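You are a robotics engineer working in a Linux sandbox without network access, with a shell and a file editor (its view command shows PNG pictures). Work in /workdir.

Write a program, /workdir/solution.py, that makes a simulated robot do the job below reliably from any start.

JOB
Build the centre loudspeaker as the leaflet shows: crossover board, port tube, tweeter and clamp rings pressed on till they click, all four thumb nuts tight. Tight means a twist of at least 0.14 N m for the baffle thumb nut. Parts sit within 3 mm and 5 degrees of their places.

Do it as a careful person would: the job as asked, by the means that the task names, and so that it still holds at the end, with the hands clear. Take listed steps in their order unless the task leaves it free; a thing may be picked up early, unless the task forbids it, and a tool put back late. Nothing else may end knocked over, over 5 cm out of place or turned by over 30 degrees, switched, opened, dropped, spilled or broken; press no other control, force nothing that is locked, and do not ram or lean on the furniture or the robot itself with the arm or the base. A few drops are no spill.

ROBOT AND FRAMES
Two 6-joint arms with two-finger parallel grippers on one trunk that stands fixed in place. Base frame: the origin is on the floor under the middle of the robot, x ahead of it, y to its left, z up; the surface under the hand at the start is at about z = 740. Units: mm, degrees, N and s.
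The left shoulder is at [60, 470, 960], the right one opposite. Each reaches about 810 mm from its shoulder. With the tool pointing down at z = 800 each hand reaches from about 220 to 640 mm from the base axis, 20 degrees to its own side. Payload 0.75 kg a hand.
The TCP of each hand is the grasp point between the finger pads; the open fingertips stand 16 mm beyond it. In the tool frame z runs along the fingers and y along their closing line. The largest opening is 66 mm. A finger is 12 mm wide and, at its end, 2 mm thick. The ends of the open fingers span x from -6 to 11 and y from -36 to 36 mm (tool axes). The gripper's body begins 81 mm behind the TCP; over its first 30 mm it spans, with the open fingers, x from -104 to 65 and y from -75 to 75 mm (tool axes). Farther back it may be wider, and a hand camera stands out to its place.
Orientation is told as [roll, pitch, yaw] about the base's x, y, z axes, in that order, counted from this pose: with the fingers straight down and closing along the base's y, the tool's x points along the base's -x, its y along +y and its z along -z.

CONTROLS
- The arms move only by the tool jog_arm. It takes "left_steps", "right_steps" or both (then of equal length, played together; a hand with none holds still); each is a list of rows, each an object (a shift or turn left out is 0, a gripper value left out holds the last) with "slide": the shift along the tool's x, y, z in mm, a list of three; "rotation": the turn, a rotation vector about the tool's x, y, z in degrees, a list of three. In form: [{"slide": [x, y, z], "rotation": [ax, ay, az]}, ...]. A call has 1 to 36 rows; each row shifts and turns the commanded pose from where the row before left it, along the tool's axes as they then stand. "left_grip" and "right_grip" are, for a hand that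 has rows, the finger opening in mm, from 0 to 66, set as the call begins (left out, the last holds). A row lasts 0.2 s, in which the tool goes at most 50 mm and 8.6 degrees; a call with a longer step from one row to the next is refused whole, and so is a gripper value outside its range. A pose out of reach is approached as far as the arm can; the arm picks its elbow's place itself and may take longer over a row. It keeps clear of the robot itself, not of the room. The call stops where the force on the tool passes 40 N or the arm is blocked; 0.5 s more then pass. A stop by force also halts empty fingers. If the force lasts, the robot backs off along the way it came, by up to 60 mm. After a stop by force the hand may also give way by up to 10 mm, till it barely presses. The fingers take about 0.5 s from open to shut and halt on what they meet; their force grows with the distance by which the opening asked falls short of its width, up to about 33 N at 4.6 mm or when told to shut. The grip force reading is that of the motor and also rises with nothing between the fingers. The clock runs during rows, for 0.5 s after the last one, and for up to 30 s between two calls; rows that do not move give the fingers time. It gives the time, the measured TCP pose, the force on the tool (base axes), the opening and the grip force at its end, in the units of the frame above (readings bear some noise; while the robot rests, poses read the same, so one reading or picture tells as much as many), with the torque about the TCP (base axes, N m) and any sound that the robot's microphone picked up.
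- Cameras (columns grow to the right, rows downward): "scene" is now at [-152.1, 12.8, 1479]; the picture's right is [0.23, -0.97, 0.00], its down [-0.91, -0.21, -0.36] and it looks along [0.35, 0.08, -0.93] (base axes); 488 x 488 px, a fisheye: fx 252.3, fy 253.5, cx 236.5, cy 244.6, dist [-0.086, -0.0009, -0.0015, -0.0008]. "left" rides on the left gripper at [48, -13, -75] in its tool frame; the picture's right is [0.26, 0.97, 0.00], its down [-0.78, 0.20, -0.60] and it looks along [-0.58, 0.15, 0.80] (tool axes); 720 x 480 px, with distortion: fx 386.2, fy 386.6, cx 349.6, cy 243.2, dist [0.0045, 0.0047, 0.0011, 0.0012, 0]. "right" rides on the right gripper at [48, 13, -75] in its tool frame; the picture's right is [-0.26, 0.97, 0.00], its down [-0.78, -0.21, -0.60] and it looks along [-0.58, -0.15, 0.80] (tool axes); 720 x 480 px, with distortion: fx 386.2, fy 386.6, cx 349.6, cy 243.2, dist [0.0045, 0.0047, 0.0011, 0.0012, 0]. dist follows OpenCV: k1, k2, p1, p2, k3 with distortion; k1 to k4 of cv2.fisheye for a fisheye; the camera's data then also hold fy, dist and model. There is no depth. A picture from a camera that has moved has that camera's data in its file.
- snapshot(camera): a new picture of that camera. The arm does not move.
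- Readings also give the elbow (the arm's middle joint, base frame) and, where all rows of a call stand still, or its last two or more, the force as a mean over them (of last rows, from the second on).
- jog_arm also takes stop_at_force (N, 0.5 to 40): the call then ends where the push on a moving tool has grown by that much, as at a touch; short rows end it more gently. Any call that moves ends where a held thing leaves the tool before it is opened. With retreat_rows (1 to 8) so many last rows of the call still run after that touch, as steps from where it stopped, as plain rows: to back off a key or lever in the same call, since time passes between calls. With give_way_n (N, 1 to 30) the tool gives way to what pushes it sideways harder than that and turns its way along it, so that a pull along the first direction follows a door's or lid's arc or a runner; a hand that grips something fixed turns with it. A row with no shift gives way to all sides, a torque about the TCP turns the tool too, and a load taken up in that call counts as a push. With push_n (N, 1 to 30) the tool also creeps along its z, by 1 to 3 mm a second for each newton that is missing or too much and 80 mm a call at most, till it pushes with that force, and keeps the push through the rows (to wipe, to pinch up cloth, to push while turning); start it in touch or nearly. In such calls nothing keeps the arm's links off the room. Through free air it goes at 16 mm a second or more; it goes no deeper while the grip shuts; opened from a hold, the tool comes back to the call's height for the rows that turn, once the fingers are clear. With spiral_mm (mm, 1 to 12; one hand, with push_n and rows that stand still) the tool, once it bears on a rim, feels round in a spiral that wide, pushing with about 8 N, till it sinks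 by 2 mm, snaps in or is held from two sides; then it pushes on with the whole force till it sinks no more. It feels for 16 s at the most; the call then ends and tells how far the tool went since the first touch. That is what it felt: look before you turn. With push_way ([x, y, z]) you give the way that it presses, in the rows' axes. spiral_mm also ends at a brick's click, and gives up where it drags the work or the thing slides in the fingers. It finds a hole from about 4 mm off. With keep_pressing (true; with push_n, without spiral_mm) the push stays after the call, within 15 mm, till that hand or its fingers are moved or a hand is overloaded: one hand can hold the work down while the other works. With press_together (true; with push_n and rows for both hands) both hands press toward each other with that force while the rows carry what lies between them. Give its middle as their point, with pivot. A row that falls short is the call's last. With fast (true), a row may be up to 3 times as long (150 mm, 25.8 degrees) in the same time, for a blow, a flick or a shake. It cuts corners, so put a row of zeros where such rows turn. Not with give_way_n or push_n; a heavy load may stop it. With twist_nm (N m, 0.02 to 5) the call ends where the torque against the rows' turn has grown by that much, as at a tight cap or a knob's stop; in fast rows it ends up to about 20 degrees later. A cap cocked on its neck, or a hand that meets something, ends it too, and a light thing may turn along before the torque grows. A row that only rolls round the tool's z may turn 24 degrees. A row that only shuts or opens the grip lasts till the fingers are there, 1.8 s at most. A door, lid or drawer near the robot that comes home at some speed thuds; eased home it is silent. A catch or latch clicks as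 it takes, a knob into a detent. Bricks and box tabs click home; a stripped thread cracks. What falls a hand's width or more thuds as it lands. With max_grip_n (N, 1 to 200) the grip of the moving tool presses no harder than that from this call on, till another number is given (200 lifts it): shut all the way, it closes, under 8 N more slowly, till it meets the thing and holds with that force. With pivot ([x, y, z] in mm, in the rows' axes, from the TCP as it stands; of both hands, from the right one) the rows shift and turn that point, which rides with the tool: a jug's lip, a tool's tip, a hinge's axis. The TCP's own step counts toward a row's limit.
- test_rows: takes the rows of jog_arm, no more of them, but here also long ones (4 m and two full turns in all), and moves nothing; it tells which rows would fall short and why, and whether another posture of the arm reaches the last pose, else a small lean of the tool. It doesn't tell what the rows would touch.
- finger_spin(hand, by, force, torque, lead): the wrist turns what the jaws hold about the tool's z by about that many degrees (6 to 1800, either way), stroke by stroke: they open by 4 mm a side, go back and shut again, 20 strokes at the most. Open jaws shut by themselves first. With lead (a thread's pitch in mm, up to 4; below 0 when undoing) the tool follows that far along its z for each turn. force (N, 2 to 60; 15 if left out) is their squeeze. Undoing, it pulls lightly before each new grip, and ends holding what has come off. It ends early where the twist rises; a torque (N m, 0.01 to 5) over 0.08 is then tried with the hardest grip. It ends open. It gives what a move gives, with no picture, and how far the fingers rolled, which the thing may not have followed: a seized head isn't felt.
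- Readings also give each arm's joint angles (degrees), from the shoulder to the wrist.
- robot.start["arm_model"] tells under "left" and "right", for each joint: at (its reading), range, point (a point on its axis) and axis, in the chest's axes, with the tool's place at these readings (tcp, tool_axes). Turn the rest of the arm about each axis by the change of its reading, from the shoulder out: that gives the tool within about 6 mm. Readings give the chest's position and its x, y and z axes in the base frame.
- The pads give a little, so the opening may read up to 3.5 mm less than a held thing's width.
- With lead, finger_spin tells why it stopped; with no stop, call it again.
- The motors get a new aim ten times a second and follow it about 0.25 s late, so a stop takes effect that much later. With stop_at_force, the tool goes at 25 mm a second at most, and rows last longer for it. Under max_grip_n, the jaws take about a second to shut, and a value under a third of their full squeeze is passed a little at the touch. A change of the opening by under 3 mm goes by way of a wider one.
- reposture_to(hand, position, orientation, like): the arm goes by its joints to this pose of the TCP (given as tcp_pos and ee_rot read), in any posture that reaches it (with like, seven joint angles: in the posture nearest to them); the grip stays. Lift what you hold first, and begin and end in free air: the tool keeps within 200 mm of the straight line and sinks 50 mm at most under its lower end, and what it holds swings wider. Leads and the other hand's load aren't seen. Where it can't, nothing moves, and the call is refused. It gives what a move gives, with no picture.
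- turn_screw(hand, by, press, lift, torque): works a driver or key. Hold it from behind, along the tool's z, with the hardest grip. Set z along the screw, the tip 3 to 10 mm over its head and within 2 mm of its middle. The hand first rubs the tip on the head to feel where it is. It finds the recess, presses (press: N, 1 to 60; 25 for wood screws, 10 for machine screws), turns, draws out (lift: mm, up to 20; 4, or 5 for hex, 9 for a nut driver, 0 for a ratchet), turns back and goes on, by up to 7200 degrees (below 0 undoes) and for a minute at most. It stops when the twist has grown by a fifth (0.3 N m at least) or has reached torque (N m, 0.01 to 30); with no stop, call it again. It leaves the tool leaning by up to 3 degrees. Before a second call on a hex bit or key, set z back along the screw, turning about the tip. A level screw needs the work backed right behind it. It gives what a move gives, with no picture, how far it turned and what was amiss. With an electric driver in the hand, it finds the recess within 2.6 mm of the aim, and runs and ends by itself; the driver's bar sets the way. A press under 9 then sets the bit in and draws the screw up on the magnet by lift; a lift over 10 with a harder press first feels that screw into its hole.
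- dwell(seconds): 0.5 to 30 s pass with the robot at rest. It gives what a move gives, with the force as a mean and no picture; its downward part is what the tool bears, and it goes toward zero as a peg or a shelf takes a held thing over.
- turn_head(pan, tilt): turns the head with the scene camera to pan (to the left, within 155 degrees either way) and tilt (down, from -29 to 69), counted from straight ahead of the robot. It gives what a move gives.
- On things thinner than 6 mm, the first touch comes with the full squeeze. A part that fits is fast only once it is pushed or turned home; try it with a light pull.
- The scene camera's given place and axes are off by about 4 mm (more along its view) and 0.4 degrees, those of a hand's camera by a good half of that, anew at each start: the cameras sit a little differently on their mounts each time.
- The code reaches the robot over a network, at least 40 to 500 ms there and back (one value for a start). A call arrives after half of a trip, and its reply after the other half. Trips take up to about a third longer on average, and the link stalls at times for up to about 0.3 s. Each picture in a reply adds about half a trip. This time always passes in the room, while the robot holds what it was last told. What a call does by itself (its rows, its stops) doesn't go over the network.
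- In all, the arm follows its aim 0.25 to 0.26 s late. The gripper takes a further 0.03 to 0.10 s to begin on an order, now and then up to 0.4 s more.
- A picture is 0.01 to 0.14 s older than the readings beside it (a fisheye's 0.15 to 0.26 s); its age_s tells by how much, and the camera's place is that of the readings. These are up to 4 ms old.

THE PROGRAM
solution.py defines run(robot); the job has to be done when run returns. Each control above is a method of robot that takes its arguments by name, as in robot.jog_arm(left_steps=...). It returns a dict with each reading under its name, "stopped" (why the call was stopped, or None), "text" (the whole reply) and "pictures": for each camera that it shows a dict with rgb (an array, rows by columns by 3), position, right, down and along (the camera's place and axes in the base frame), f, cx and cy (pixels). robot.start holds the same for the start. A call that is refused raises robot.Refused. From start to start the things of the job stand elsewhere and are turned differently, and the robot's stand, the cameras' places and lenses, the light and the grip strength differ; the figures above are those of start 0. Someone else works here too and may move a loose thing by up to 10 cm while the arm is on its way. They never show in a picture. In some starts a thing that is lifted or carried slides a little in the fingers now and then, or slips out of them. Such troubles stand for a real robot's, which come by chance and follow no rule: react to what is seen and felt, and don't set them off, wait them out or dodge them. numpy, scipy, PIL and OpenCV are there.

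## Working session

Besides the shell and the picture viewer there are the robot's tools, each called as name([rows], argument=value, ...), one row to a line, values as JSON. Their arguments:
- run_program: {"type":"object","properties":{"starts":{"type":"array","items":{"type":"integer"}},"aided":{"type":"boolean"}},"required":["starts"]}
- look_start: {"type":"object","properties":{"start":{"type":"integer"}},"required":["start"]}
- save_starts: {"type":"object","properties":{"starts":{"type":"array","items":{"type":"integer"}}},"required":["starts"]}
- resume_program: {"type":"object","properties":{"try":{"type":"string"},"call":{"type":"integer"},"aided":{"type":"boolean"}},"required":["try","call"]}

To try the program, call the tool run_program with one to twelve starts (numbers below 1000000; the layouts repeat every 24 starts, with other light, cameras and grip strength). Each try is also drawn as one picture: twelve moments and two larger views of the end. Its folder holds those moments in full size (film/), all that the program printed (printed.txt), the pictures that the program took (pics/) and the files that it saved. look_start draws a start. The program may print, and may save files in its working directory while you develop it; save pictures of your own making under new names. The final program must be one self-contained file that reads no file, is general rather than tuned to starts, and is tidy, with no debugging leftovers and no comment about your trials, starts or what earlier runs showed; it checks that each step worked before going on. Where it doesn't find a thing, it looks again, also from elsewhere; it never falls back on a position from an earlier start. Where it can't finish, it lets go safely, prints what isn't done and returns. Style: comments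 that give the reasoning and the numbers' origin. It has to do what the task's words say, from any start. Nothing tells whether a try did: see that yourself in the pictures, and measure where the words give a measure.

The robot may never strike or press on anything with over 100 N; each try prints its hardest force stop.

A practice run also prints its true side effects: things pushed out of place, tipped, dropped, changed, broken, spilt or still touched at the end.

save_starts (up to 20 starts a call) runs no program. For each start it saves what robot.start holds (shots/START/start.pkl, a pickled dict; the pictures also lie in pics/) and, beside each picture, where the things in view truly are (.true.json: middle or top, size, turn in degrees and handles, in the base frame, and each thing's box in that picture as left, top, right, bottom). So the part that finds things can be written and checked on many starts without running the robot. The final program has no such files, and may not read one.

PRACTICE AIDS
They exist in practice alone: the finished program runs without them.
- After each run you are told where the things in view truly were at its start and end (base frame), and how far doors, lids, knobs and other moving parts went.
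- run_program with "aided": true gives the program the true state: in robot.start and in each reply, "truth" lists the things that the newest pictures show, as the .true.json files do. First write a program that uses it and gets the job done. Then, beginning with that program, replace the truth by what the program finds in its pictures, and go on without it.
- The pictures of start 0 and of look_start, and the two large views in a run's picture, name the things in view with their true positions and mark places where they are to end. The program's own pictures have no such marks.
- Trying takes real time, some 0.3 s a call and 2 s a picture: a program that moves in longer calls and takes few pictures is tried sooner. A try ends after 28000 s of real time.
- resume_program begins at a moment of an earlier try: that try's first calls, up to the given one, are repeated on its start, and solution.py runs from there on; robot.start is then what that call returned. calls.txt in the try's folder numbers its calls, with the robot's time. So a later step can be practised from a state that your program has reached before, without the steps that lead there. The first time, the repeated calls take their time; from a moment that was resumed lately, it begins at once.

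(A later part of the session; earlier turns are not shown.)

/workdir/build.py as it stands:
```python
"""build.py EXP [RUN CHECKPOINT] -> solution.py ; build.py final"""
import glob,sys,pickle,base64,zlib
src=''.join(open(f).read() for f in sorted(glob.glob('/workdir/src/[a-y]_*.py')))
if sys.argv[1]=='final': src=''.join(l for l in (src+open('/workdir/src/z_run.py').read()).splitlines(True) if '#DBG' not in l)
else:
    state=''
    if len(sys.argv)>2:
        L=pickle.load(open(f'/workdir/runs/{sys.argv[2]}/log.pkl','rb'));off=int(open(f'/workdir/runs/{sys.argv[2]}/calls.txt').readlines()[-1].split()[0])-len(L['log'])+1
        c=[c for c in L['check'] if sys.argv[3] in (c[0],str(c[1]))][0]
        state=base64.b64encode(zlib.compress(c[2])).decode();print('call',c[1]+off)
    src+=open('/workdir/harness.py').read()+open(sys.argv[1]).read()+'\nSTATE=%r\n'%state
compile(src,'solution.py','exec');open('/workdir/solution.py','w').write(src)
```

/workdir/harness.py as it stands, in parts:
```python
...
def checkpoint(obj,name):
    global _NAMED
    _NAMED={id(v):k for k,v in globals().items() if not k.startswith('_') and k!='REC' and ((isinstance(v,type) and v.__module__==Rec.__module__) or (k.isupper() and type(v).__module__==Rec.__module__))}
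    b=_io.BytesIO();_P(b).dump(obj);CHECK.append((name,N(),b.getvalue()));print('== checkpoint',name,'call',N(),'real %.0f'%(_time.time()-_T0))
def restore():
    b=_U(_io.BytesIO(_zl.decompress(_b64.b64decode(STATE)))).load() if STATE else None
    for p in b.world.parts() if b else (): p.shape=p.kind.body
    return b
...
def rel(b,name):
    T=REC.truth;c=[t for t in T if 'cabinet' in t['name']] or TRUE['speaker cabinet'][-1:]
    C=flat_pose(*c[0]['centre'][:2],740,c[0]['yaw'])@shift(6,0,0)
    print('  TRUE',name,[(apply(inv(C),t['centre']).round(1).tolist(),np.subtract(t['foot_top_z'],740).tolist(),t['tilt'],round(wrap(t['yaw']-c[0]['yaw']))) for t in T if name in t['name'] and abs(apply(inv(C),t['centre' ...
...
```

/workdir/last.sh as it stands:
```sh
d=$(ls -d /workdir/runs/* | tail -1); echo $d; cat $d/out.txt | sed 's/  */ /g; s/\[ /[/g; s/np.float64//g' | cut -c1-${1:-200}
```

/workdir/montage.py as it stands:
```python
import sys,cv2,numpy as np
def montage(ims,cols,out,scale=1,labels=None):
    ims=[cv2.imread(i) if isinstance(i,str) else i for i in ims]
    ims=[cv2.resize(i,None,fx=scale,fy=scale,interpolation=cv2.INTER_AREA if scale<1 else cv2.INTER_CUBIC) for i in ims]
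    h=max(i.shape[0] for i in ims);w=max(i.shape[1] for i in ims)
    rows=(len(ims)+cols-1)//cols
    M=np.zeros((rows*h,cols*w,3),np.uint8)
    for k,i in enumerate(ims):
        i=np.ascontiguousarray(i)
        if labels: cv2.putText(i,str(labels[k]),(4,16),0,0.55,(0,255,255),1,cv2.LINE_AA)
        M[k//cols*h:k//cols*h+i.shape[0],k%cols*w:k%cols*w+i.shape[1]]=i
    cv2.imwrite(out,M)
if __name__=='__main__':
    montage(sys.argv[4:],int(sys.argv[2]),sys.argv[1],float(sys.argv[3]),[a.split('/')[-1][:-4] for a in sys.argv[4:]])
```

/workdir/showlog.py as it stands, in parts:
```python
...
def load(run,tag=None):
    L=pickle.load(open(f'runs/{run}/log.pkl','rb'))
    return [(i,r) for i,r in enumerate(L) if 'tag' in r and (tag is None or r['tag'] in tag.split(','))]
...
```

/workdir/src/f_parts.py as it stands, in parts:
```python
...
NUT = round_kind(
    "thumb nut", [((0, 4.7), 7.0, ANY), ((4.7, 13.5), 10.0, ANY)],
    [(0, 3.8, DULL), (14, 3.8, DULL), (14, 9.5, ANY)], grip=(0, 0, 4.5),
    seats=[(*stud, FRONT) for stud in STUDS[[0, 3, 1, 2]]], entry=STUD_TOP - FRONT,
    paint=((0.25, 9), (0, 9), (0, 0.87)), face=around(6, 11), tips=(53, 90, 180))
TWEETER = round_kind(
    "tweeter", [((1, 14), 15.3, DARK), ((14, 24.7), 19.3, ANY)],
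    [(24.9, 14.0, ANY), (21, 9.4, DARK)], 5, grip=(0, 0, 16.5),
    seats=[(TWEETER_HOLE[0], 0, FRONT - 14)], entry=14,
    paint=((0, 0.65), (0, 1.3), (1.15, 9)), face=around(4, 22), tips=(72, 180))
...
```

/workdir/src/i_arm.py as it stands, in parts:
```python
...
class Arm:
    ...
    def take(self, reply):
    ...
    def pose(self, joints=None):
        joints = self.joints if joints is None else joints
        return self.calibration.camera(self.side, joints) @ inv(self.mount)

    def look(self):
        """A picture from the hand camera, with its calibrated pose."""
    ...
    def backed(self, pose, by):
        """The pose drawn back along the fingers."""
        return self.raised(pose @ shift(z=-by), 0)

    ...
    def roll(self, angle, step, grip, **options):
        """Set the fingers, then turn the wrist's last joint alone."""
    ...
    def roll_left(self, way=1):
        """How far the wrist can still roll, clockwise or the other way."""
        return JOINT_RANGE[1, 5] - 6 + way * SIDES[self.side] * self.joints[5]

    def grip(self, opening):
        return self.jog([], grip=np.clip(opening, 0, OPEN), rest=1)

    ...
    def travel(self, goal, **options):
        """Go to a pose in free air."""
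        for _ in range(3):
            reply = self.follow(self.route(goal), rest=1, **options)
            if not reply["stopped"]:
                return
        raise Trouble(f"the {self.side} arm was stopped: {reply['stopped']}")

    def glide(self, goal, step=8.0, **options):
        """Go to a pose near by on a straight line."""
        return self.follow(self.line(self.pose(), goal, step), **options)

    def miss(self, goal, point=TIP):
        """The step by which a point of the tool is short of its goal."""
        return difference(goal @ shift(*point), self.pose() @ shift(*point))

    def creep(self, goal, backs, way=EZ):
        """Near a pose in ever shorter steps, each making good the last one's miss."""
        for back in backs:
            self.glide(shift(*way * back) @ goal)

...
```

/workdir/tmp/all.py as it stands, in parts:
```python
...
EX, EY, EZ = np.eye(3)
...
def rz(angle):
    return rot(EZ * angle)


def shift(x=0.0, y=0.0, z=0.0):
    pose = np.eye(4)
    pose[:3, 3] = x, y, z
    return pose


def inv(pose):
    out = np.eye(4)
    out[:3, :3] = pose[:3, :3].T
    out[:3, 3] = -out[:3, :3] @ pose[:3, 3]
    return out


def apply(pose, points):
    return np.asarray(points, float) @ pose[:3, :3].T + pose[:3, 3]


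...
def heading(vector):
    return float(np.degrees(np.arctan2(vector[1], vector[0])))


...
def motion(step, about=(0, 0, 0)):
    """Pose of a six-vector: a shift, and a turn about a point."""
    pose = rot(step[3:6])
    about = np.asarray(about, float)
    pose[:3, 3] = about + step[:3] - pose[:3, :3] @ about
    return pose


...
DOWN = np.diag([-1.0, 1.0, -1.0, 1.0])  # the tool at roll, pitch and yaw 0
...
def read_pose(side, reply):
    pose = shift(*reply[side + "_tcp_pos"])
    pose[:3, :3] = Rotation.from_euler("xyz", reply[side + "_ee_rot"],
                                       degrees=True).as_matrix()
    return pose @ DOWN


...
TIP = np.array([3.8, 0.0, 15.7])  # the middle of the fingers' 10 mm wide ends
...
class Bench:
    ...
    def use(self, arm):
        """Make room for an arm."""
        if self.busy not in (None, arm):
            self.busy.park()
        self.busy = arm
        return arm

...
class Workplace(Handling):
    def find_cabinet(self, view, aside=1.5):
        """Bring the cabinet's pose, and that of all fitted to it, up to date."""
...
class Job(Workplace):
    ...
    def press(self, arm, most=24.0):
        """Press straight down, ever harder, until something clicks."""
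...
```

```bash
cd /workdir && sh last.sh 420
```

```text
/workdir/runs/018_start8
[{'name': 'baffle thumb nut', 'centre': [245.0, 186.0, 831.0], 'size': [20.0, 20.0, 14.0], 'yaw': 49.0, 'tilt': 0, 'foot_top_z': [824.0, 838.0]}, {'name': 'baffle thumb nut', 'centre': [520.0, -197.0, 753.0], 'size': [20.0, 20.0, 14.0], 'yaw': -129.0, 'tilt': 0, 'foot_top_z': [746.0, 760.0]}]
cent [0.7 -0.1 4.3] j5 65.0/65.0 tw 0.06 31.9 0.1 [2. -2. 6.] 951.2
turn 0.12 [-1.2 1.6 2.7] j5 -34.3/-35.0 tw 0.16 18.2 25.3 [-1. -2. 6.] 958.6
 TRUE nut [([-134.0, -44.0, 91.0], [84.0, 98.0], 0, 135)]
cent [-0.1 -1.1 2.2] j5 65.0/64.7 tw -0.01 32.6 0.0 [-4. 6. 4.] 964.2
 [11] jog_arm stopped=stopped in row 14 (left hand): the torque grew by the amount asked; the commanded pose is now the measured one heard=None
turn 0.16 [-3.4 1.7 1.4] j5 15.6/15.6 tw -0.14 17.7 25.1 [-2. 1. 3.] 969.4
 TRUE nut [([-134.3, -43.2, 91.0], [84.0, 98.0], 0, 130)]
cent [0.8 0.7 5.4] j5 67.7/67.6 tw -0.01 31.5 0.1 [0. -2. 6.] 973.3
 [16] jog_arm stopped=stopped in row 8 (left hand): the torque grew by the amount asked; the commanded pose is now the measured one heard=None
turn 0.20 [-0.3 -1. 4.5] j5 54.2/54.2 tw -0.22 16.6 24.7 [-0. 1. 4.] 976.0
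 TRUE nut [([-133.5, -45.5, 91.0], [84.0, 98.0], 0, 130)]
cent [-0.1 0.3 4.6] j5 67.0/67.0 tw -0.05 31.7 0.0 [-0. 0. 3.] 979.6
 [21] jog_arm stopped=stopped in row 8 (left hand): the torque grew by the amount asked; the commanded pose is now the measured one heard=None
turn 0.25 [-0.9 -0.4 4.7] j5 52.5/52.5 tw -0.18 16.3 24.7 [-0. 0. 4.] 982.4
 TRUE nut [([-133.6, -43.5, 91.0], [84.0, 98.0], 0, 127)]
cent [0.5 0.2 4.5] j5 67.1/66.9 tw -0.08 32.3 0.0 [-6. 8. 2.] 986.0
 [26] jog_arm stopped=stopped in row 13 (left hand): the held thing left the tool; the commanded pose is now the measured one heard=None
turn 0.30 [-2.2 0.4 4.4] j5 18.8/18.8 tw -0.11 0.0 18.2 [0. -1. 2.] 990.4
 TRUE nut []
cent [0.4 0.4 4.6] j5 66.0/66.2 tw -0.12 32.0 0.1 [2. -2. 3.] 994.4
turn 0.40 [-1. 1.2 3.8] j5 -33.0/-33.8 tw -0.06 0.0 19.5 [-4. 7. 2.] 999.4
 TRUE nut [([-134.2, -44.1, 91.0], [84.0, 98.0], 0, 127)]
== checkpoint tight call 34 real 54
tweeter 34
 pick tweeter right lean 0 gap 60.6 miss [0.9 0.4 0.7 0.1 -0.2 -0. ] 43
 hold 0.90 116 gap 38.7 [0.1 -0.1 -1.1 0.3 0.7 -0. ] 46
 hold 0.84 109 gap 38.7 [-0. 0.2 -0.2 -0.3 -0.3 0. ] 49
 cab (0.89, 148) [308.5 46.7 740.3] [0.1 0.1 -96.7]
 hold 0.86 111 gap 38.7 [0.1 0. -0.1 -0.1 0.2 0. ] 51
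 cab (0.89, 112) [308.2 46.6 740.5] [0. 0. -96.7]
 over 5 [0.1 -0.6 19. -0.2 -0.2 -0.1]
 over 3 [-1.1 1.5 19. 0.3 0.1 0.1]
 over 2.5 [-1.7 0.8 17.8 0.2 0.4 0.1]
 over 2 [0.5 -0.1 13. -0. -0.2 0.1]
== checkpoint overtweeter call 55 real 79
 lower 4 [1.4 0.3 1.9 -0.1 -0.3 0.1] [2. 6. 5.] 56
 lower -2 [1.7 0.1 0.5 0. -0.1 0. ] [6. 15. 15.] 57
 TRUE tweeter [([15.1, 0.6, 82.0], [70.0, 95.0], 1, -56)]
 press 4.0 [15.2 0.5 84.3] [-3. -7. 9.] 38.7
 press 8.0 [15.3 0.5 84.2] [7. 15. 20.] 38.7
 press 12.0 [15.2 0.6 84.2] [4. 12. 22.] 38.7
 press 16.0 [15.3 0.7 84.3] [1. 2. 24.] 38.7
 press 20.0 [15.4 0.7 84.3] [10. 21. 31.] 38.7
 [64] jog_arm stopped=stopped in row 3 (right hand): the force on the tool passed its limit at 40 N (the readings are from after the heard=None
 press 24.0 [15.1 0.4 84.3] [-4. -5. 0.] 38.7
False
 TRUE tweeter [([15.1, 0.6, 82.0], [69.0, 94.0], 0, -55)]
 seen 1.0 117 [-0.15 0.41 -1.27 0.09 -0.03 0. ]
== checkpoint tweeter call 69 real 99
port tube 69
aside port tube [414. -207. 773.] [420. 49. 740.]
 pick port tube right lean 20 gap 56.0 miss [0.6 1.2 1.5 0.4 -0.4 -0.1] 77
 hold 0.87 65 gap 32.4 [-1.2 -0.3 -0.5 0.3 -1.3 0.2] 80
 hold 1.00 77 gap 32.4 [-0.2 -0.3 -0.2 0.2 -0.1 0.1] 82
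 pick port tube left lean 0 gap 56.0 miss [0.2 -0.4 0.3 -0.2 0. 0. ] 98
 hold 0.89 93 gap 32.0 [-0.7 0.1 0.3 0. 0.3 -0. ] 101
 hold 0.75 80 gap 32.0 [1. -0.2 -0.2 0.2 1.2 -0. ] 104
 cab (0.78, 80) [308.5 47. 740.2] [0. 0. -96.8]
 hold 0.77 85 gap 32.0 [3.4 0. -1.4 -0.2 3.3 0.1] 106
 cab None [308.5 47. 740.2] [0. 0. -96.8]
 over 5 [0.8 -0.3 51.6 -0.1 -0.1 0.1]
 over 3 [-1.2 -0.1 48. 0.3 -0.1 0. ]
 over 2.5 [-1.3 -1.1 46.1 -0.1 -0. 0.1]
 over 2 [-0.4 -0.9 46.4 -0.1 -0. 0. ]
 over 2 [-0.6 -1.1 47.3 -0.2 0.1 -0.1]
== checkpoint overport tube call 111 real 143
 lower 36 [3.4 3.6 45.5 0.9 -0.8 -0.2] [3. -6. 20.] 112
 lower -2 [5.8 5.8 8. 1. -1.1 0.1] [3. -2. 18.] 113
 TRUE port tube [([-99.0, 2.7, 111.0], [83.0, 138.0], 2, 151)]
 press 4.0 [-98.6 5.4 91.2] [-4. 9. 8.] 24.6
 press 8.0 [-98.5 5.4 91.2] [-3. 4. 12.] 24.6
 press 12.0 [-98.3 5.5 91.1] [-7. 9. 16.] 24.6
 press 16.0 [-98.4 5.5 91. ] [-7. 8. 18.] 24.6
 press 20.0 [-98.7 5.4 90.5] [-4. 5. 23.] 24.5
 press 24.0 [-99.4 4.7 88. ] [-4. 6. 25.] 23.8
False
 TRUE port tube [([-122.6, -2.2, 98.0], [73.0, 122.0], 81, 142)]
 seen 0.20833333333333334 15 [-3.12 1.95 -0.35 -0.9 -1.31 -0. ]
== checkpoint port tube call 125 real 163
woofer 125
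 pick woofer left lean 0 gap 66.0 miss [0.3 0.5 0.5 -0.1 -0.2 0. ] 133
 hold 0.99 135 gap 53.0 [-0.6 0.3 -0.1 -0.3 -0.7 -0. ] 136
 hold 0.87 118 gap 53.0 [0. 0. -0. -0.1 0. -0. ] 139
 cab (0.9, 137) [308.9 46.8 740. ] [0. 0. -96.9]
 hold 0.82 111 gap 53.0 [0.1 0. -0. -0.1 0.1 -0. ] 141
 cab (0.9, 139) [309. 47. 739.9] [0. 0. -96.9]
 over 5 [0. -0.3 38.6 -0.1 0.2 -0.2]
 over 3 [0.3 -0.6 37.1 -0.2 0.2 -0.1]
== checkpoint overwoofer call 143 real 179
 lower 24 [-0.2 -0.6 23.7 0. 0. 0. ] [2. -2. 4.] 144
 lower -2 [-0.8 1. 0.1 0.4 -0.1 -0. ] [3. -2. 11.] 145
 TRUE woofer [([-45.3, 0.2, 71.0], [50.0, 92.0], 0, -68)]
 TRUE woofer [([-45.3, 0.2, 71.0], [50.0, 92.0], 0, -68)]
 seen 0.5433070866141733 69 [-0.2 -0.55 0.26 0.1 -0.03 0. ]
== checkpoint woofer call 150 real 188
clamp ring 150
 pick clamp ring right lean 20 gap 66.0 miss [1.5 0.9 1.1 0. -0.1 0.3] 159
 hold 0.64 95 gap 59.1 [0.4 0.1 -0.2 -0.2 0.8 -0.1] 162
 hold 0.98 147 gap 59.1 [0.1 0. 0.1 -0.4 -0.9 -0.2] 165
 cab (0.8, 78) [308.8 45.8 740.3] [-0. -0. -96.9]
 hold 0.91 135 gap 59.1 [0. 0.1 -0.1 -0.3 -0.2 -0.2] 167
 cab None [308.8 45.8 740.3] [-0. -0. -96.9]
 over 5 [-0.9 -1.2 14.4 -0.1 0. 0.2]
 over 3 [0.3 -0.5 10. 0. 0. -0. ]
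== checkpoint overclamp ring call 169 real 212
 [170] jog_arm stopped=None heard=snap
 lower -2 [-0.8 0.6 1.1 0.2 0.2 -0.3] [1. -1. 6.] 170
 lower -2 [-1. 1. 0.4 0.3 0.2 -0.4] [-8. -15. 4.] 171
 TRUE clamp ring [([-45.3, 0.2, 90.0], [84.0, 96.0], 0, -152)]
 press 4.0 [-50.4 1. 87.4] [2. 3. 13.] 58.7
 press 8.0 [-50.5 1. 87.4] [-0. -0. 16.] 59.0
 press 12.0 [-50.6 1.1 87.2] [3. 4. 19.] 59.0
 press 16.0 [-50.7 1.1 87.1] [-6. -14. 21.] 59.0
 press 20.0 [-50.4 1.1 87. ] [-3. -5. 28.] 59.0
 press 24.0 [-50.4 1.1 87. ] [-6. -11. 31.] 59.0
False
 [180] jog_arm stopped=None heard=pop
 TRUE clamp ring [([-45.3, 0.2, 90.0], [84.0, 96.0], 0, -152)]
 seen 1.0 167 [-0.24 -0.2 0.51 -0.17 -0.08 0. ]
== checkpoint clamp ring call 183 real 238
END calls 183 MB 235 real 238 cpu 9
```

```bash
cd /workdir && python3 - <<'E'
import pickle
L=pickle.load(open('runs/018_start8/log.pkl','rb'))['log']
for n in (56,57,64,65,66,67,170,178,179,180,181,182):
    r=L[n][2];print(n,L[n][0],{k:(v if 'steps' not in k else [[round(x,1) for x in s.get('slide',[])] for s in v][:3]) for k,v in L[n][1].items()},r.get('right_tcp_pos'),r.get('right_force'),r.get('right_finger_gap'),r.get('heard'))
print(L[64][2]['text'][:1500]);print(L[180][2]['text'][-400:]);print(L[16][2]['text'][:700])
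for run in ('011_start0','011_start8'):
    L=pickle.load(open(f'runs/{run}/log.pkl','rb'))['log']
    print([(s,max(r.get(s+'_gripper_force',0) for _,_,r in L)) for s in ('left','right')])
E
python3 show.py 018_start8 3 0.62 101c 104c 106c 69c 150c 183c
```

```text
56 jog_arm {'right_steps': [[-0.6, -0.3, 4.8], [-0.1, 0.1, 3.0], [-0.1, 0.1, 3.0]]} [308.6, 30.4, 841.3] [1.5, 6.5, 5.2] 38.7 None
57 jog_arm {'right_steps': [[0.6, 0.6, 4.1], [-0.5, 0.5, 1.9], []]} [308.3, 30.1, 839.9] [6.5, 15.3, 15.4] 38.7 None
64 jog_arm {'right_steps': [[2.3, -0.1, 6.9], [], []]} [308.1, 30.0, 840.1] [-4.2, -5.2, 0.4] 38.7 None
65 jog_arm {'right_steps': [[1.8, -0.3, -1.0]]} [308.0, 30.0, 840.0] [10.4, 23.1, 4.2] 38.7 None
66 jog_arm {'right_steps': [[0.1, 0.1, 0.1]]} [308.0, 29.9, 840.0] [9.7, 21.1, 3.9] 38.7 None
67 jog_arm {'right_grip': 47.6, 'right_steps': [[]]} [306.4, 29.0, 839.8] [-2.0, -3.6, -2.1] 47.9 None
170 jog_arm {'right_steps': [[-0.4, -2.5, 3.6], [-0.9, 0.1, 2.9], [-0.9, 0.1, 2.9]]} [310.6, 82.3, 839.4] [0.8, -1.0, 5.6] 59.1 snap
178 jog_arm {'right_steps': [[-5.4, -1.0, 7.2], [], []]} [311.1, 82.6, 838.2] [-5.5, -11.4, 31.2] 59.0 None
179 jog_arm {'right_steps': [[17.6, 2.7, -29.2], [19.3, 3.3, -28.1]]} [310.7, 82.7, 838.1] [9.2, 17.3, 1.1] 59.0 None
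180 jog_arm {'right_steps': [[0.0, -0.4, 0.1]]} [310.7, 82.6, 838.2] [3.3, 8.0, 0.3] 59.0 pop
181 jog_arm {'right_grip': 66.0, 'right_steps': [[]]} [310.6, 82.7, 838.4] [6.2, 10.4, -0.5] 66.3 None
182 jog_arm {'right_steps': [[4.7, 2.5, -18.0], [-0.2, 0.1, -5.5], [-0.2, 0.1, -5.5]]} [310.2, 69.6, 882.9] [9.7, 19.6, -1.9] 66.3 None
time: 1038.2
left_tcp_pos: [297.0, 536.2, 1046.9]
left_ee_rot: [-0.7, -0.3, 0.4]
left_force: [-1.1, -1.7, -0.8]
left_mean force: [3.96, 1.09, -1.58]
left_moment: [0.12, -0.11, 0.05]
left_finger_gap: 32.2
left_gripper_force: 0.0
left_joint angles: [-16.2, -21.4, 0.0, 114.1, 0.7, 87.2, -15.9]
left_elbow: [8.9, 452.2, 1263.0]
right_tcp_pos: [308.1, 30.0, 840.1]
right_ee_rot: [-1.7, -0.5, 55.1]
right_force: [-4.2, -5.2, 0.4]
right_mean force: [6.1, 11.2, 35.84]
right_moment: [0.19, -0.2, 0.01]
right_finger_gap: 38.7
right_gripper_force: 25.0
right_joint angles: [64.3, 49.2, 0.0, 54.5, -1.9, 76.1, 9.6]
right_elbow: [177.2, -231.9, 1109.6]
right joints allow a turn about the tool's z of: [160.0, -180.0]
chest position: [0.2, -0.2, 960.1]
chest axes: [[1.0, 0.0, 0.0], [0.0, 1.0, 0.0], [0.0, 0.0, 1.0]]
head pan, tilt: [0.0, 48.0]
stops so far: 1, the hardest at 40 N
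stopped in row 3 (right hand): the force on the tool passed its limit at 40 N (the readings are from after the stop); the commanded pose is now the measured one
 0.03, -0.02]
right_finger_gap: 59.0
right_gripper_force: 25.4
right_joint angles: [63.6, 46.9, 0.0, 61.5, 7.4, 53.5, 155.8]
right_elbow: [174.4, -235.6, 1121.7]
right joints allow a turn about the tool's z of: [20.0, -330.0]
chest position: [0.2, -0.2, 960.1]
chest axes: [[1.0, 0.0, 0.0], [0.0, 1.0, 0.0], [0.0, 0.0, 1.0]]
head pan, tilt: [0.0, 48.0]
heard: pop
stops so far: 1, the hardest at 40 N
time: 976.0
left_tcp_pos: [246.3, 188.5, 844.6]
left_ee_rot: [0.7, 1.3, -1.3]
left_force: [-0.4, 0.6, 4.4]
left_moment: [-0.14, -0.16, -0.22]
left_finger_gap: 16.6
left_gripper_force: 24.7
left_joint angles: [56.1, 11.2, 0.0, 120.1, 0.9, 49.9, 54.2]
left_elbow: [124.0, 371.4, 1242.3]
right_tcp_pos: [290.9, -542.3, 1047.0]
right_ee_rot: [-1.7, 0.3, 1.2]
right_force: [0.3, 0.4, -0.3]
right_moment: [-0.01, -0.01, 0.0]
right_finger_gap: 28.8
right_gripper_force: 0.1
right_joint angles: [-15.9, -22.2, 0.0, 114.8, -1.7, 87.2, -17.1]
right_elbow: [3.4, -452.8, 1260.3]
left joints allow a turn about the tool's z of: [230.0, -120.0]
chest position: [0.1, -0.2, 960.1]
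chest axes: [[1.0, 0.0, 0.0001], 
[('left', 33.3), ('right', 0.2)]
[('left', 25.4), ('right', 25.3)]
6
```

View /workdir/tmp/m.png

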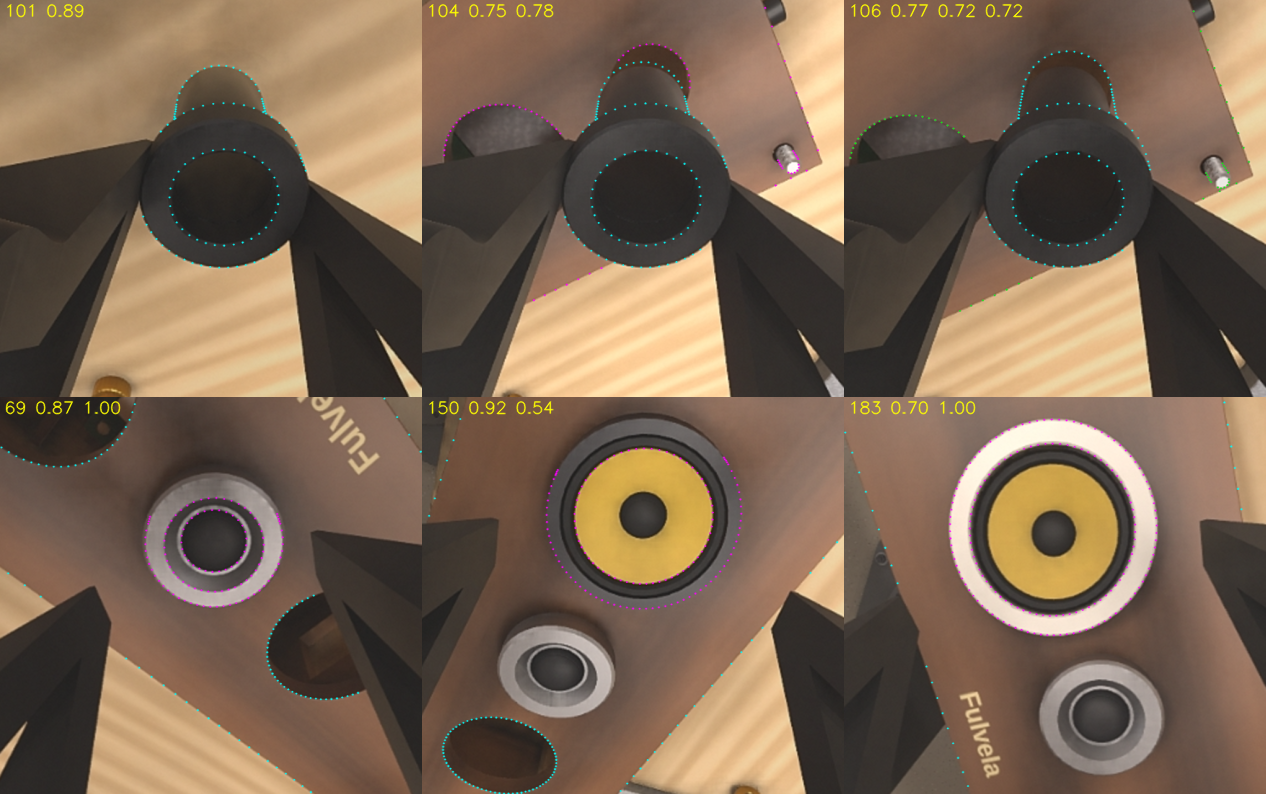

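```bash
cd /workdir && cat > exp8.py <<'E'
def body(robot):
    b=restore();arm=b.arms[1];seat=TWEETER.seats[0]
    def at(z,x=3.8):
        P=arm.pose();return shift(*apply(b.cabinet.pose@seat,EZ*z))@rz(heading((P@DOWN)[:,0]))@DOWN@shift(-x,0,-TIP[2])
    arm.grip(31);arm.creep(at(24),(12,6,4));print(arm.miss(at(24)));arm.glide(at(22),2,push=0)
    print(b.press(arm,20));arm.glide(arm.backed(arm.pose(),40));arm.look();rel(b,'tweeter')
    arm=b.use(b.arms[0]);seat=NUT.seats[0]
    def show(t): r=robot.log[-1][2];print(t,apply(inv(b.cabinet.pose@seat)@arm.pose(),(X,0,TIP[2])).round(1),'j5 %.1f lag %.1f tw %.2f'%(arm.joints[5],arm.joints[5]-arm.aim[5],arm.twist),arm.gap,r['left_gripper_force'],arm.force.round())
    arm.travel(at(45),grip=32);b.find_cabinet(arm.look())
    checkpoint(b,'overnut')
    for X,z in ((3.8,4.5),(3.8,1.5),(1.5,1.5),(3.8,8)):
        arm.glide(at(18,X));arm.roll(-arm.roll_left(-1)+120,23,32)
        arm.creep(at(z,X),(8,3,1,0));show('cent');arm.grip(0);show('grip');P=arm.pose()
        for a in (8,16,30,50):
            arm.glide(P@motion(np.r_[0,0,0,0,0,a],(X,0,0)),15,touching=True);show('  turn %d'%a)
            print('     ',[round(-read_pose('left',r)[:3,2]@r['left_moment'],2) for r in (robot.dwell(seconds=.5) for _ in range(3))])
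        arm.grip(32);show('open');b.find_cabinet(arm.look());rel(b,'nut')
    X=0;arm.creep(at(2,X),(3,1,0));show('cent')
    r=arm.take(robot.finger_spin(hand='left',by=120,force=8,torque=0.18,lead=1));print(r['text'][-500:]);show('fs');arm.look();rel(b,'nut')
E
python3 build.py exp8.py 018_start8 tweeter
```

```text
call 523
```

resume_program(try="018_start8", call=523, aided=true)

```text
start 8: the program ran to its end; ended at 1187 s after 121 calls; force stops 1, the hardest at 40 N; side effects: none; picture: runs/019_start8/film.png
truly, at the start (base frame, mm): speaker cabinet middle [450.0, 70.0, 788.0], turned -90.0 degrees; window brace middle [462.0, 330.0, 778.0], turned 0.0 degrees; front baffle middle [430.0, 470.0, 762.0], turned 0.0 degrees; felt pad middle [320.0, 330.0, 757.0], turned 0.0 degrees; felt pad middle [607.0, 148.0, 751.0], turned 126.0 degrees; woofer middle [342.0, 105.0, 761.0], turned -114.0 degrees; woofer middle [612.0, -223.0, 761.0], turned -48.0 degrees; crossover board middle [536.0, 370.0, 757.0], turned -95.0 degrees; tweeter middle [336.0, -262.0, 758.0], turned -176.0 degrees; port tube middle [410.0, -208.0, 773.0], turned -171.0 degrees; clamp ring middle [605.0, -136.0, 746.0], turned 86.0 degrees; clamp ring middle [396.0, -398.0, 746.0], turned -92.0 degrees; baffle thumb nut middle [472.0, -95.0, 750.0], turned -170.0 degrees; baffle thumb nut middle [528.0, -85.0, 747.0], turned 18.0 degrees; baffle thumb nut middle [520.0, -197.0, 753.0], turned -129.0 degrees; speaker driver tray middle [420.0, -240.0, 746.0], turned -90.0 degrees
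truly, at the end (base frame, mm): speaker cabinet middle [306.0, 49.0, 788.0], turned -97.0 degrees; window brace middle [314.0, 117.0, 781.0], turned 83.0 degrees; front baffle middle [305.0, 42.0, 819.0], turned -97.0 degrees; felt pad middle [310.0, 73.0, 763.0], turned 83.0 degrees; felt pad middle [607.0, 148.0, 751.0], turned 126.0 degrees; woofer middle [401.0, 300.0, 767.0], turned -113.0 degrees; woofer middle [612.0, -223.0, 761.0], turned -48.0 degrees; crossover board middle [301.0, 13.0, 765.0], turned -97.0 degrees; tweeter middle [304.0, 28.0, 821.0], turned -153.0 degrees; port tube middle [410.0, -208.0, 773.0], turned -171.0 degrees; clamp ring middle [605.0, -136.0, 746.0], turned 86.0 degrees; clamp ring middle [396.0, -398.0, 746.0], turned -92.0 degrees; baffle thumb nut middle [278.0, 181.0, 831.0], turned 10.0 degrees; baffle thumb nut middle [520.0, -197.0, 753.0], turned -129.0 degrees; speaker panel tray middle [430.0, 395.0, 749.0], turned -90.0 degrees; orange plug middle [300.0, -571.0, 746.0], turned -175.0 degrees
```

```bash
cd /workdir && sh last.sh 420
```

```text
/workdir/runs/019_start8
[-1.47 -0.06 -4.41 -0.18 0.01 -0. ]
 [5] jog_arm stopped=None heard=snap
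 press 4.0 [13. 1. 93.4] [-10. -22. 7.] 30.5
 press 8.0 [13. 1.1 93.4] [-10. -21. 13.] 30.5
 press 12.0 [13. 1.2 93.4] [-6. -15. 17.] 30.5
 press 16.0 [13. 1.3 93.4] [-6. -11. 22.] 30.5
 press 20.0 [13. 1.2 93.4] [-10. -22. 22.] 30.5
False
 TRUE tweeter [([14.1, 0.5, 81.0], [68.0, 93.0], 0, -55)]
== checkpoint overnut call 16 real 15
cent [0.4 0.3 4.5] j5 46.4 lag 0.3 tw 0.04 31.9 0.0 [2. -1. 6.]
grip [-0.2 0.5 4.1] j5 45.7 lag -0.4 tw -0.05 19.0 24.3 [5. -4. 12.]
 turn 8 [-0.3 -0.2 3.9] j5 37.9 lag 0.3 tw 0.06 18.7 24.4 [-3. 5. 5.]
 [(0.09), (0.06), (0.06)]
 turn 16 [-0.1 0.7 3.8] j5 30.7 lag 1.0 tw 0.32 18.8 25.1 [1. 1. 6.]
 [(0.23), (0.19), (0.21)]
 turn 30 [-1. 0.3 3.5] j5 16.3 lag 0.4 tw 0.08 18.8 25.1 [-2. 5. 6.]
 [(0.01), (0.01), (0.0)]
 turn 50 [-1.1 0.7 3.2] j5 -2.8 lag 1.0 tw 0.18 18.7 24.6 [-3. 8. 4.]
 [(0.18), (0.1), (0.06)]
open [-0.8 0.5 3.2] j5 -3.7 lag 0.1 tw -0.02 32.0 0.2 [0. -0. 1.]
 TRUE nut [([-134.6, -44.0, 91.0], [84.0, 98.0], 0, 126)]
cent [0.5 -0.5 1.9] j5 45.0 lag -0.2 tw -0.07 32.0 0.1 [-0. 2. 3.]
grip [0.2 -0.6 1.6] j5 45.5 lag 0.4 tw -0.03 19.1 24.8 [-0. 4. 7.]
 turn 8 [-0.2 -1. 1.4] j5 37.9 lag 0.5 tw 0.05 18.5 25.0 [-5. 8. 3.]
 [(0.06), (0.1), (0.03)]
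 turn 16 [-0.4 -1. 1.3] j5 31.2 lag 1.7 tw 0.30 18.6 24.9 [-3. 8. 4.]
 [(0.28), (0.2), (0.16)]
 turn 30 [-0.8 -0.8 1.3] j5 16.3 lag 0.6 tw 0.06 18.8 25.0 [-5. 8. 2.]
 [(0.08), (0.06), (0.08)]
 turn 50 [-1.1 -0. 1. ] j5 -3.0 lag 0.9 tw 0.18 18.7 25.4 [0. 3. 6.]
 [(0.08), (0.08), (0.09)]
open [-0.8 -0.2 0.9] j5 -3.6 lag 0.3 tw -0.03 31.7 0.1 [-0. -1. 1.]
 TRUE nut [([-134.6, -44.0, 91.0], [84.0, 98.0], 0, 125)]
cent [0.1 -0.9 0.2] j5 45.1 lag -0.1 tw -0.01 31.7 0.0 [2. 2. 6.]
grip [0.3 -0.7 0.1] j5 45.1 lag -0.1 tw -0.00 19.0 25.2 [3. -1. 12.]
 turn 8 [0.1 -0.6 0.1] j5 37.7 lag 0.6 tw 0.09 18.5 24.6 [-3. 6. 3.]
 [(0.02), (0.09), (0.04)]
 turn 16 [-0.1 0.2 0.1] j5 30.2 lag 1.1 tw 0.12 18.5 24.9 [-0. 4. 5.]
 [(0.07), (0.05), (0.08)]
 turn 30 [-0.3 0.3 0.1] j5 16.6 lag 1.4 tw 0.19 18.5 25.2 [1. 3. 8.]
 [(0.14), (0.17), (0.14)]
 turn 50 [-0.7 0.6 0.1] j5 -3.9 lag 0.7 tw 0.19 18.5 24.8 [1. 4. 9.]
 [(0.15), (0.16), (0.16)]
open [-0.1 0.2 0.2] j5 -4.3 lag 0.4 tw -0.03 31.9 0.1 [-0. -1. 1.]
 TRUE nut [([-133.6, -43.9, 91.0], [84.0, 98.0], 0, 108)]
cent [0.3 -0.3 7.9] j5 44.7 lag -0.0 tw 0.05 31.9 0.0 [2. -5. 3.]
grip [0.2 0.1 7.7] j5 44.9 lag 0.1 tw -0.00 18.6 25.7 [2. -5. 9.]
 turn 8 [0.1 0.2 7.7] j5 38.2 lag 1.4 tw 0.27 18.7 24.8 [-3. 4. 2.]
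 [(0.23), (0.25), (0.17)]
 turn 16 [-0. -0. 7.7] j5 29.8 lag 0.9 tw 0.06 19.1 25.3 [-2. 5. 2.]
 [(0.03), (-0.03), (-0.03)]
 turn 30 [-0.4 0.3 7.8] j5 16.3 lag 1.2 tw 0.24 18.6 24.5 [-2. 4. 2.]
 [(0.24), (0.23), (0.17)]
 turn 50 [-0.9 0.6 7.7] j5 -3.9 lag 0.7 tw 0.16 18.8 25.0 [3. -1. 6.]
 [(0.13), (0.05), (0.06)]
open [-0.7 0.4 7.6] j5 -4.2 lag 0.4 tw 0.00 31.9 0.0 [-0. -0. 0.]
 TRUE nut [([-133.6, -43.9, 91.0], [84.0, 98.0], 0, 108)]
cent [0.3 0.4 3.5] j5 -3.9 lag 0.2 tw 0.05 31.9 0.0 [-1. 2. 4.]
2.2, -540.0, 1043.7]
right_ee_rot: [-1.3, 0.1, 1.7]
right_force: [0.0, 0.6, -0.4]
right_mean force: [0.43, 0.13, -0.31]
right_moment: [-0.02, 0.02, -0.03]
right_finger_gap: 30.6
right_gripper_force: 0.0
right_joint angles: [-15.7, -22.1, 0.0, 115.4, -1.3, 86.6, -17.5]
right_elbow: [3.7, -453.2, 1260.1]
chest position: [0.2, -0.2, 960.1]
chest axes: [[1.0, 0.0, 0.0], [0.0, 1.0, 0.0], [0.0, 0.0, 1.0]]
head pan, tilt: [0.0, 48.0]
stops so far: 1, the hardest at 40 N
fingers rolled: 120.0
strokes: 2
fs [1.4 0.2 0.5] j5 -123.9 lag -119.8 tw 0.04 31.5 0.2 [1. -1. 3.]
 TRUE nut [([-133.6, -43.9, 91.0], [84.0, 98.0], 0, 107)]
END calls 121 MB 163 real 123 cpu 2
```

```bash
cd /workdir && grep -n "lower\|press" runs/013_start8/out.txt | head -12 && cat t25.py | head -40 && python3 - <<'E'
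import re
def sub(f,a,b,n=1):
    s=open(f).read();assert s.count(a)>=1,(f,a);open(f,'w').write(s.replace(a,b) if n==0 else s.replace(a,b,n))
open('ed.py','w').write('''def sub(f,a,b):
    import glob
    f=glob.glob('/workdir/src/'+f+'_*.py')[0] if len(f)==1 else f
    s=open(f).read();assert s.count(a)==1,(f,s.count(a),a);open(f,'w').write(s.replace(a,b))
def cut(f,a,z,b):
    """replace from a up to (not including) z; z None: to the end"""
    import glob
    f=glob.glob('/workdir/src/'+f+'_*.py')[0] if len(f)==1 else f
    s=open(f).read();assert s.count(a)==1,(f,s.count(a),a);i=s.index(a);j=len(s) if z is None else s.index(z,i+1);open(f,'w').write(s[:i]+b+s[j:])
''')
E
git init -q 2>/dev/null; printf 'runs\nshots\ntmp\npics\nstart0\n__pycache__\n' > .gitignore; git add -A >/dev/null 2>&1; git -c user.name=x -c user.email=x@x commit -qm state4 2>&1 | tail -1
```

```text
14:  lower -2 [ 0.3  0.7  0.7  0.1 -0.  -0.2] [-8. 18.  7.] 23
15:  press 6.0 [25.3 -4.6 23.4] [-9. 17. 11.] 25.5
16:  press 12.0 [25.3 -4.6 23.4] [-10.  17.  19.] 25.5
17:  press 18.0 [25.2 -4.6 23.4] [-9. 15. 23.] 25.5
18:  press 24.0 [24.8 -5.2 17.6] [-6. 12. 26.] 24.7
32:  lower 55 [ 0.6 -0.3 55.  -0.   0.1 -0.2] [-1. -1.  4.] 51
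33:  lower -2 [ 0.4 -0.4 -1.2 -0.  -0.  -0.1] [ 1. -3.  4.] 52
50:  lower 55 [ 1.5  0.5 60.9  0.5 -0.7  0.4] [ 1. -1. 12.] 78
from dev import *
LAY=pickle.load(open('tmp/layouts.pkl','rb'));NM={'board':BOARD,'brace':BRACE,'pad':PAD,'nut':NUT,'tweeter':TWEETER,'tube':TUBE,'woofer':WOOFER,'ring':RING,'front':BAFFLE}
class Rb: pass
def make(st,cls):
    r=Rb();r.start=pickle.load(open(f'shots/{st}/start.pkl','rb'));b=cls(r);T=LAY[st];g=lambda n:[t for t in T if n in t['name']];P=lambda t,a=0:flat_pose(*t['centre'][:2],740,t['yaw']+a);W=b.world
    pan=P(g('panel')[0],90) if g('panel') else P(g('front')[0])@shift(0,-75);dr=P(g('driver')[0],90) if g('driver') else shift(round((pan[0,3]-430)/50)*50+420,round((pan[1,3]-395)/50)*50-240,740)
    W.trays=[Thing('d',tray_shape(135,125,NESTS),dr),Thing('p',tray_shape(150,140),pan)];b.cabinet=Thing('cab',CABINET,truecab(T));W.edge=shift(round((dr[0,3]-420)/50)*50+230,0,740)
    W.things=W.trays+[b.cabinet,Thing('l',leaflet_shape(),shift(W.edge[0,3]+460,pan[1,3]-330,740))]+[Part(K,tpose(t)) for n,K in NM.items() for t in g(n) if 'foot_top_z' in t];b.world.edge
    for a in b.arms:a.sample.free=clear_of_fingers(a.sample,a.mount,66)
    return b
if __name__=='__main__':
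  for st in range(24):
    b=make(st,Workplace);t0=time.time();p=b.plan_slide();t1=time.time()
    try: arm,tool,n=b.wall_grasp(p);w=(arm.side,n,len(p),apply(inv(b.cabinet.pose)@tool,TIP)[:2].round(),round(180-tilt_of(tool)))
    except Trouble: w=None
    print(st,'e%d'%b.world.edge[0,3],p[0].round(),p[-1].round(),'strain %.1f'%b.strain(p[-1:])[0],distances(placed(p[-1:],STUDS)).min(0).max().round(),'way',b.in_the_way(p).any(0).sum(),*w or '-','%.1f'%(t1-t0),end=' ')
    b.cabinet.pose=pose_of(p[-1]);b.world.things=[t for t in b.world.things if not isinstance(t,Part) or t.kind in(BAFFLE,BRACE)]
    for K in (BOARD,BRACE,BAFFLE):
        part=(b.world.parts(K) or [Part(K,shift(0,0,0))])[0];L=grasps(b.arms,part,b.cabinet.pose@K.seats[0],ROOM_TO_LEAVE);pr=best_pair(grasps(b.arms,part,part.pose,ROOM_TO_TAKE) if K is not BOARD else L,L)
        print(pr and '%s%d/%.0f'%(pr[1].arm.side[0],round(180-tilt_of(pr[1].tool)),pr[1].cost),end=' ')
    print()
bash: line 149: git: command not found
```

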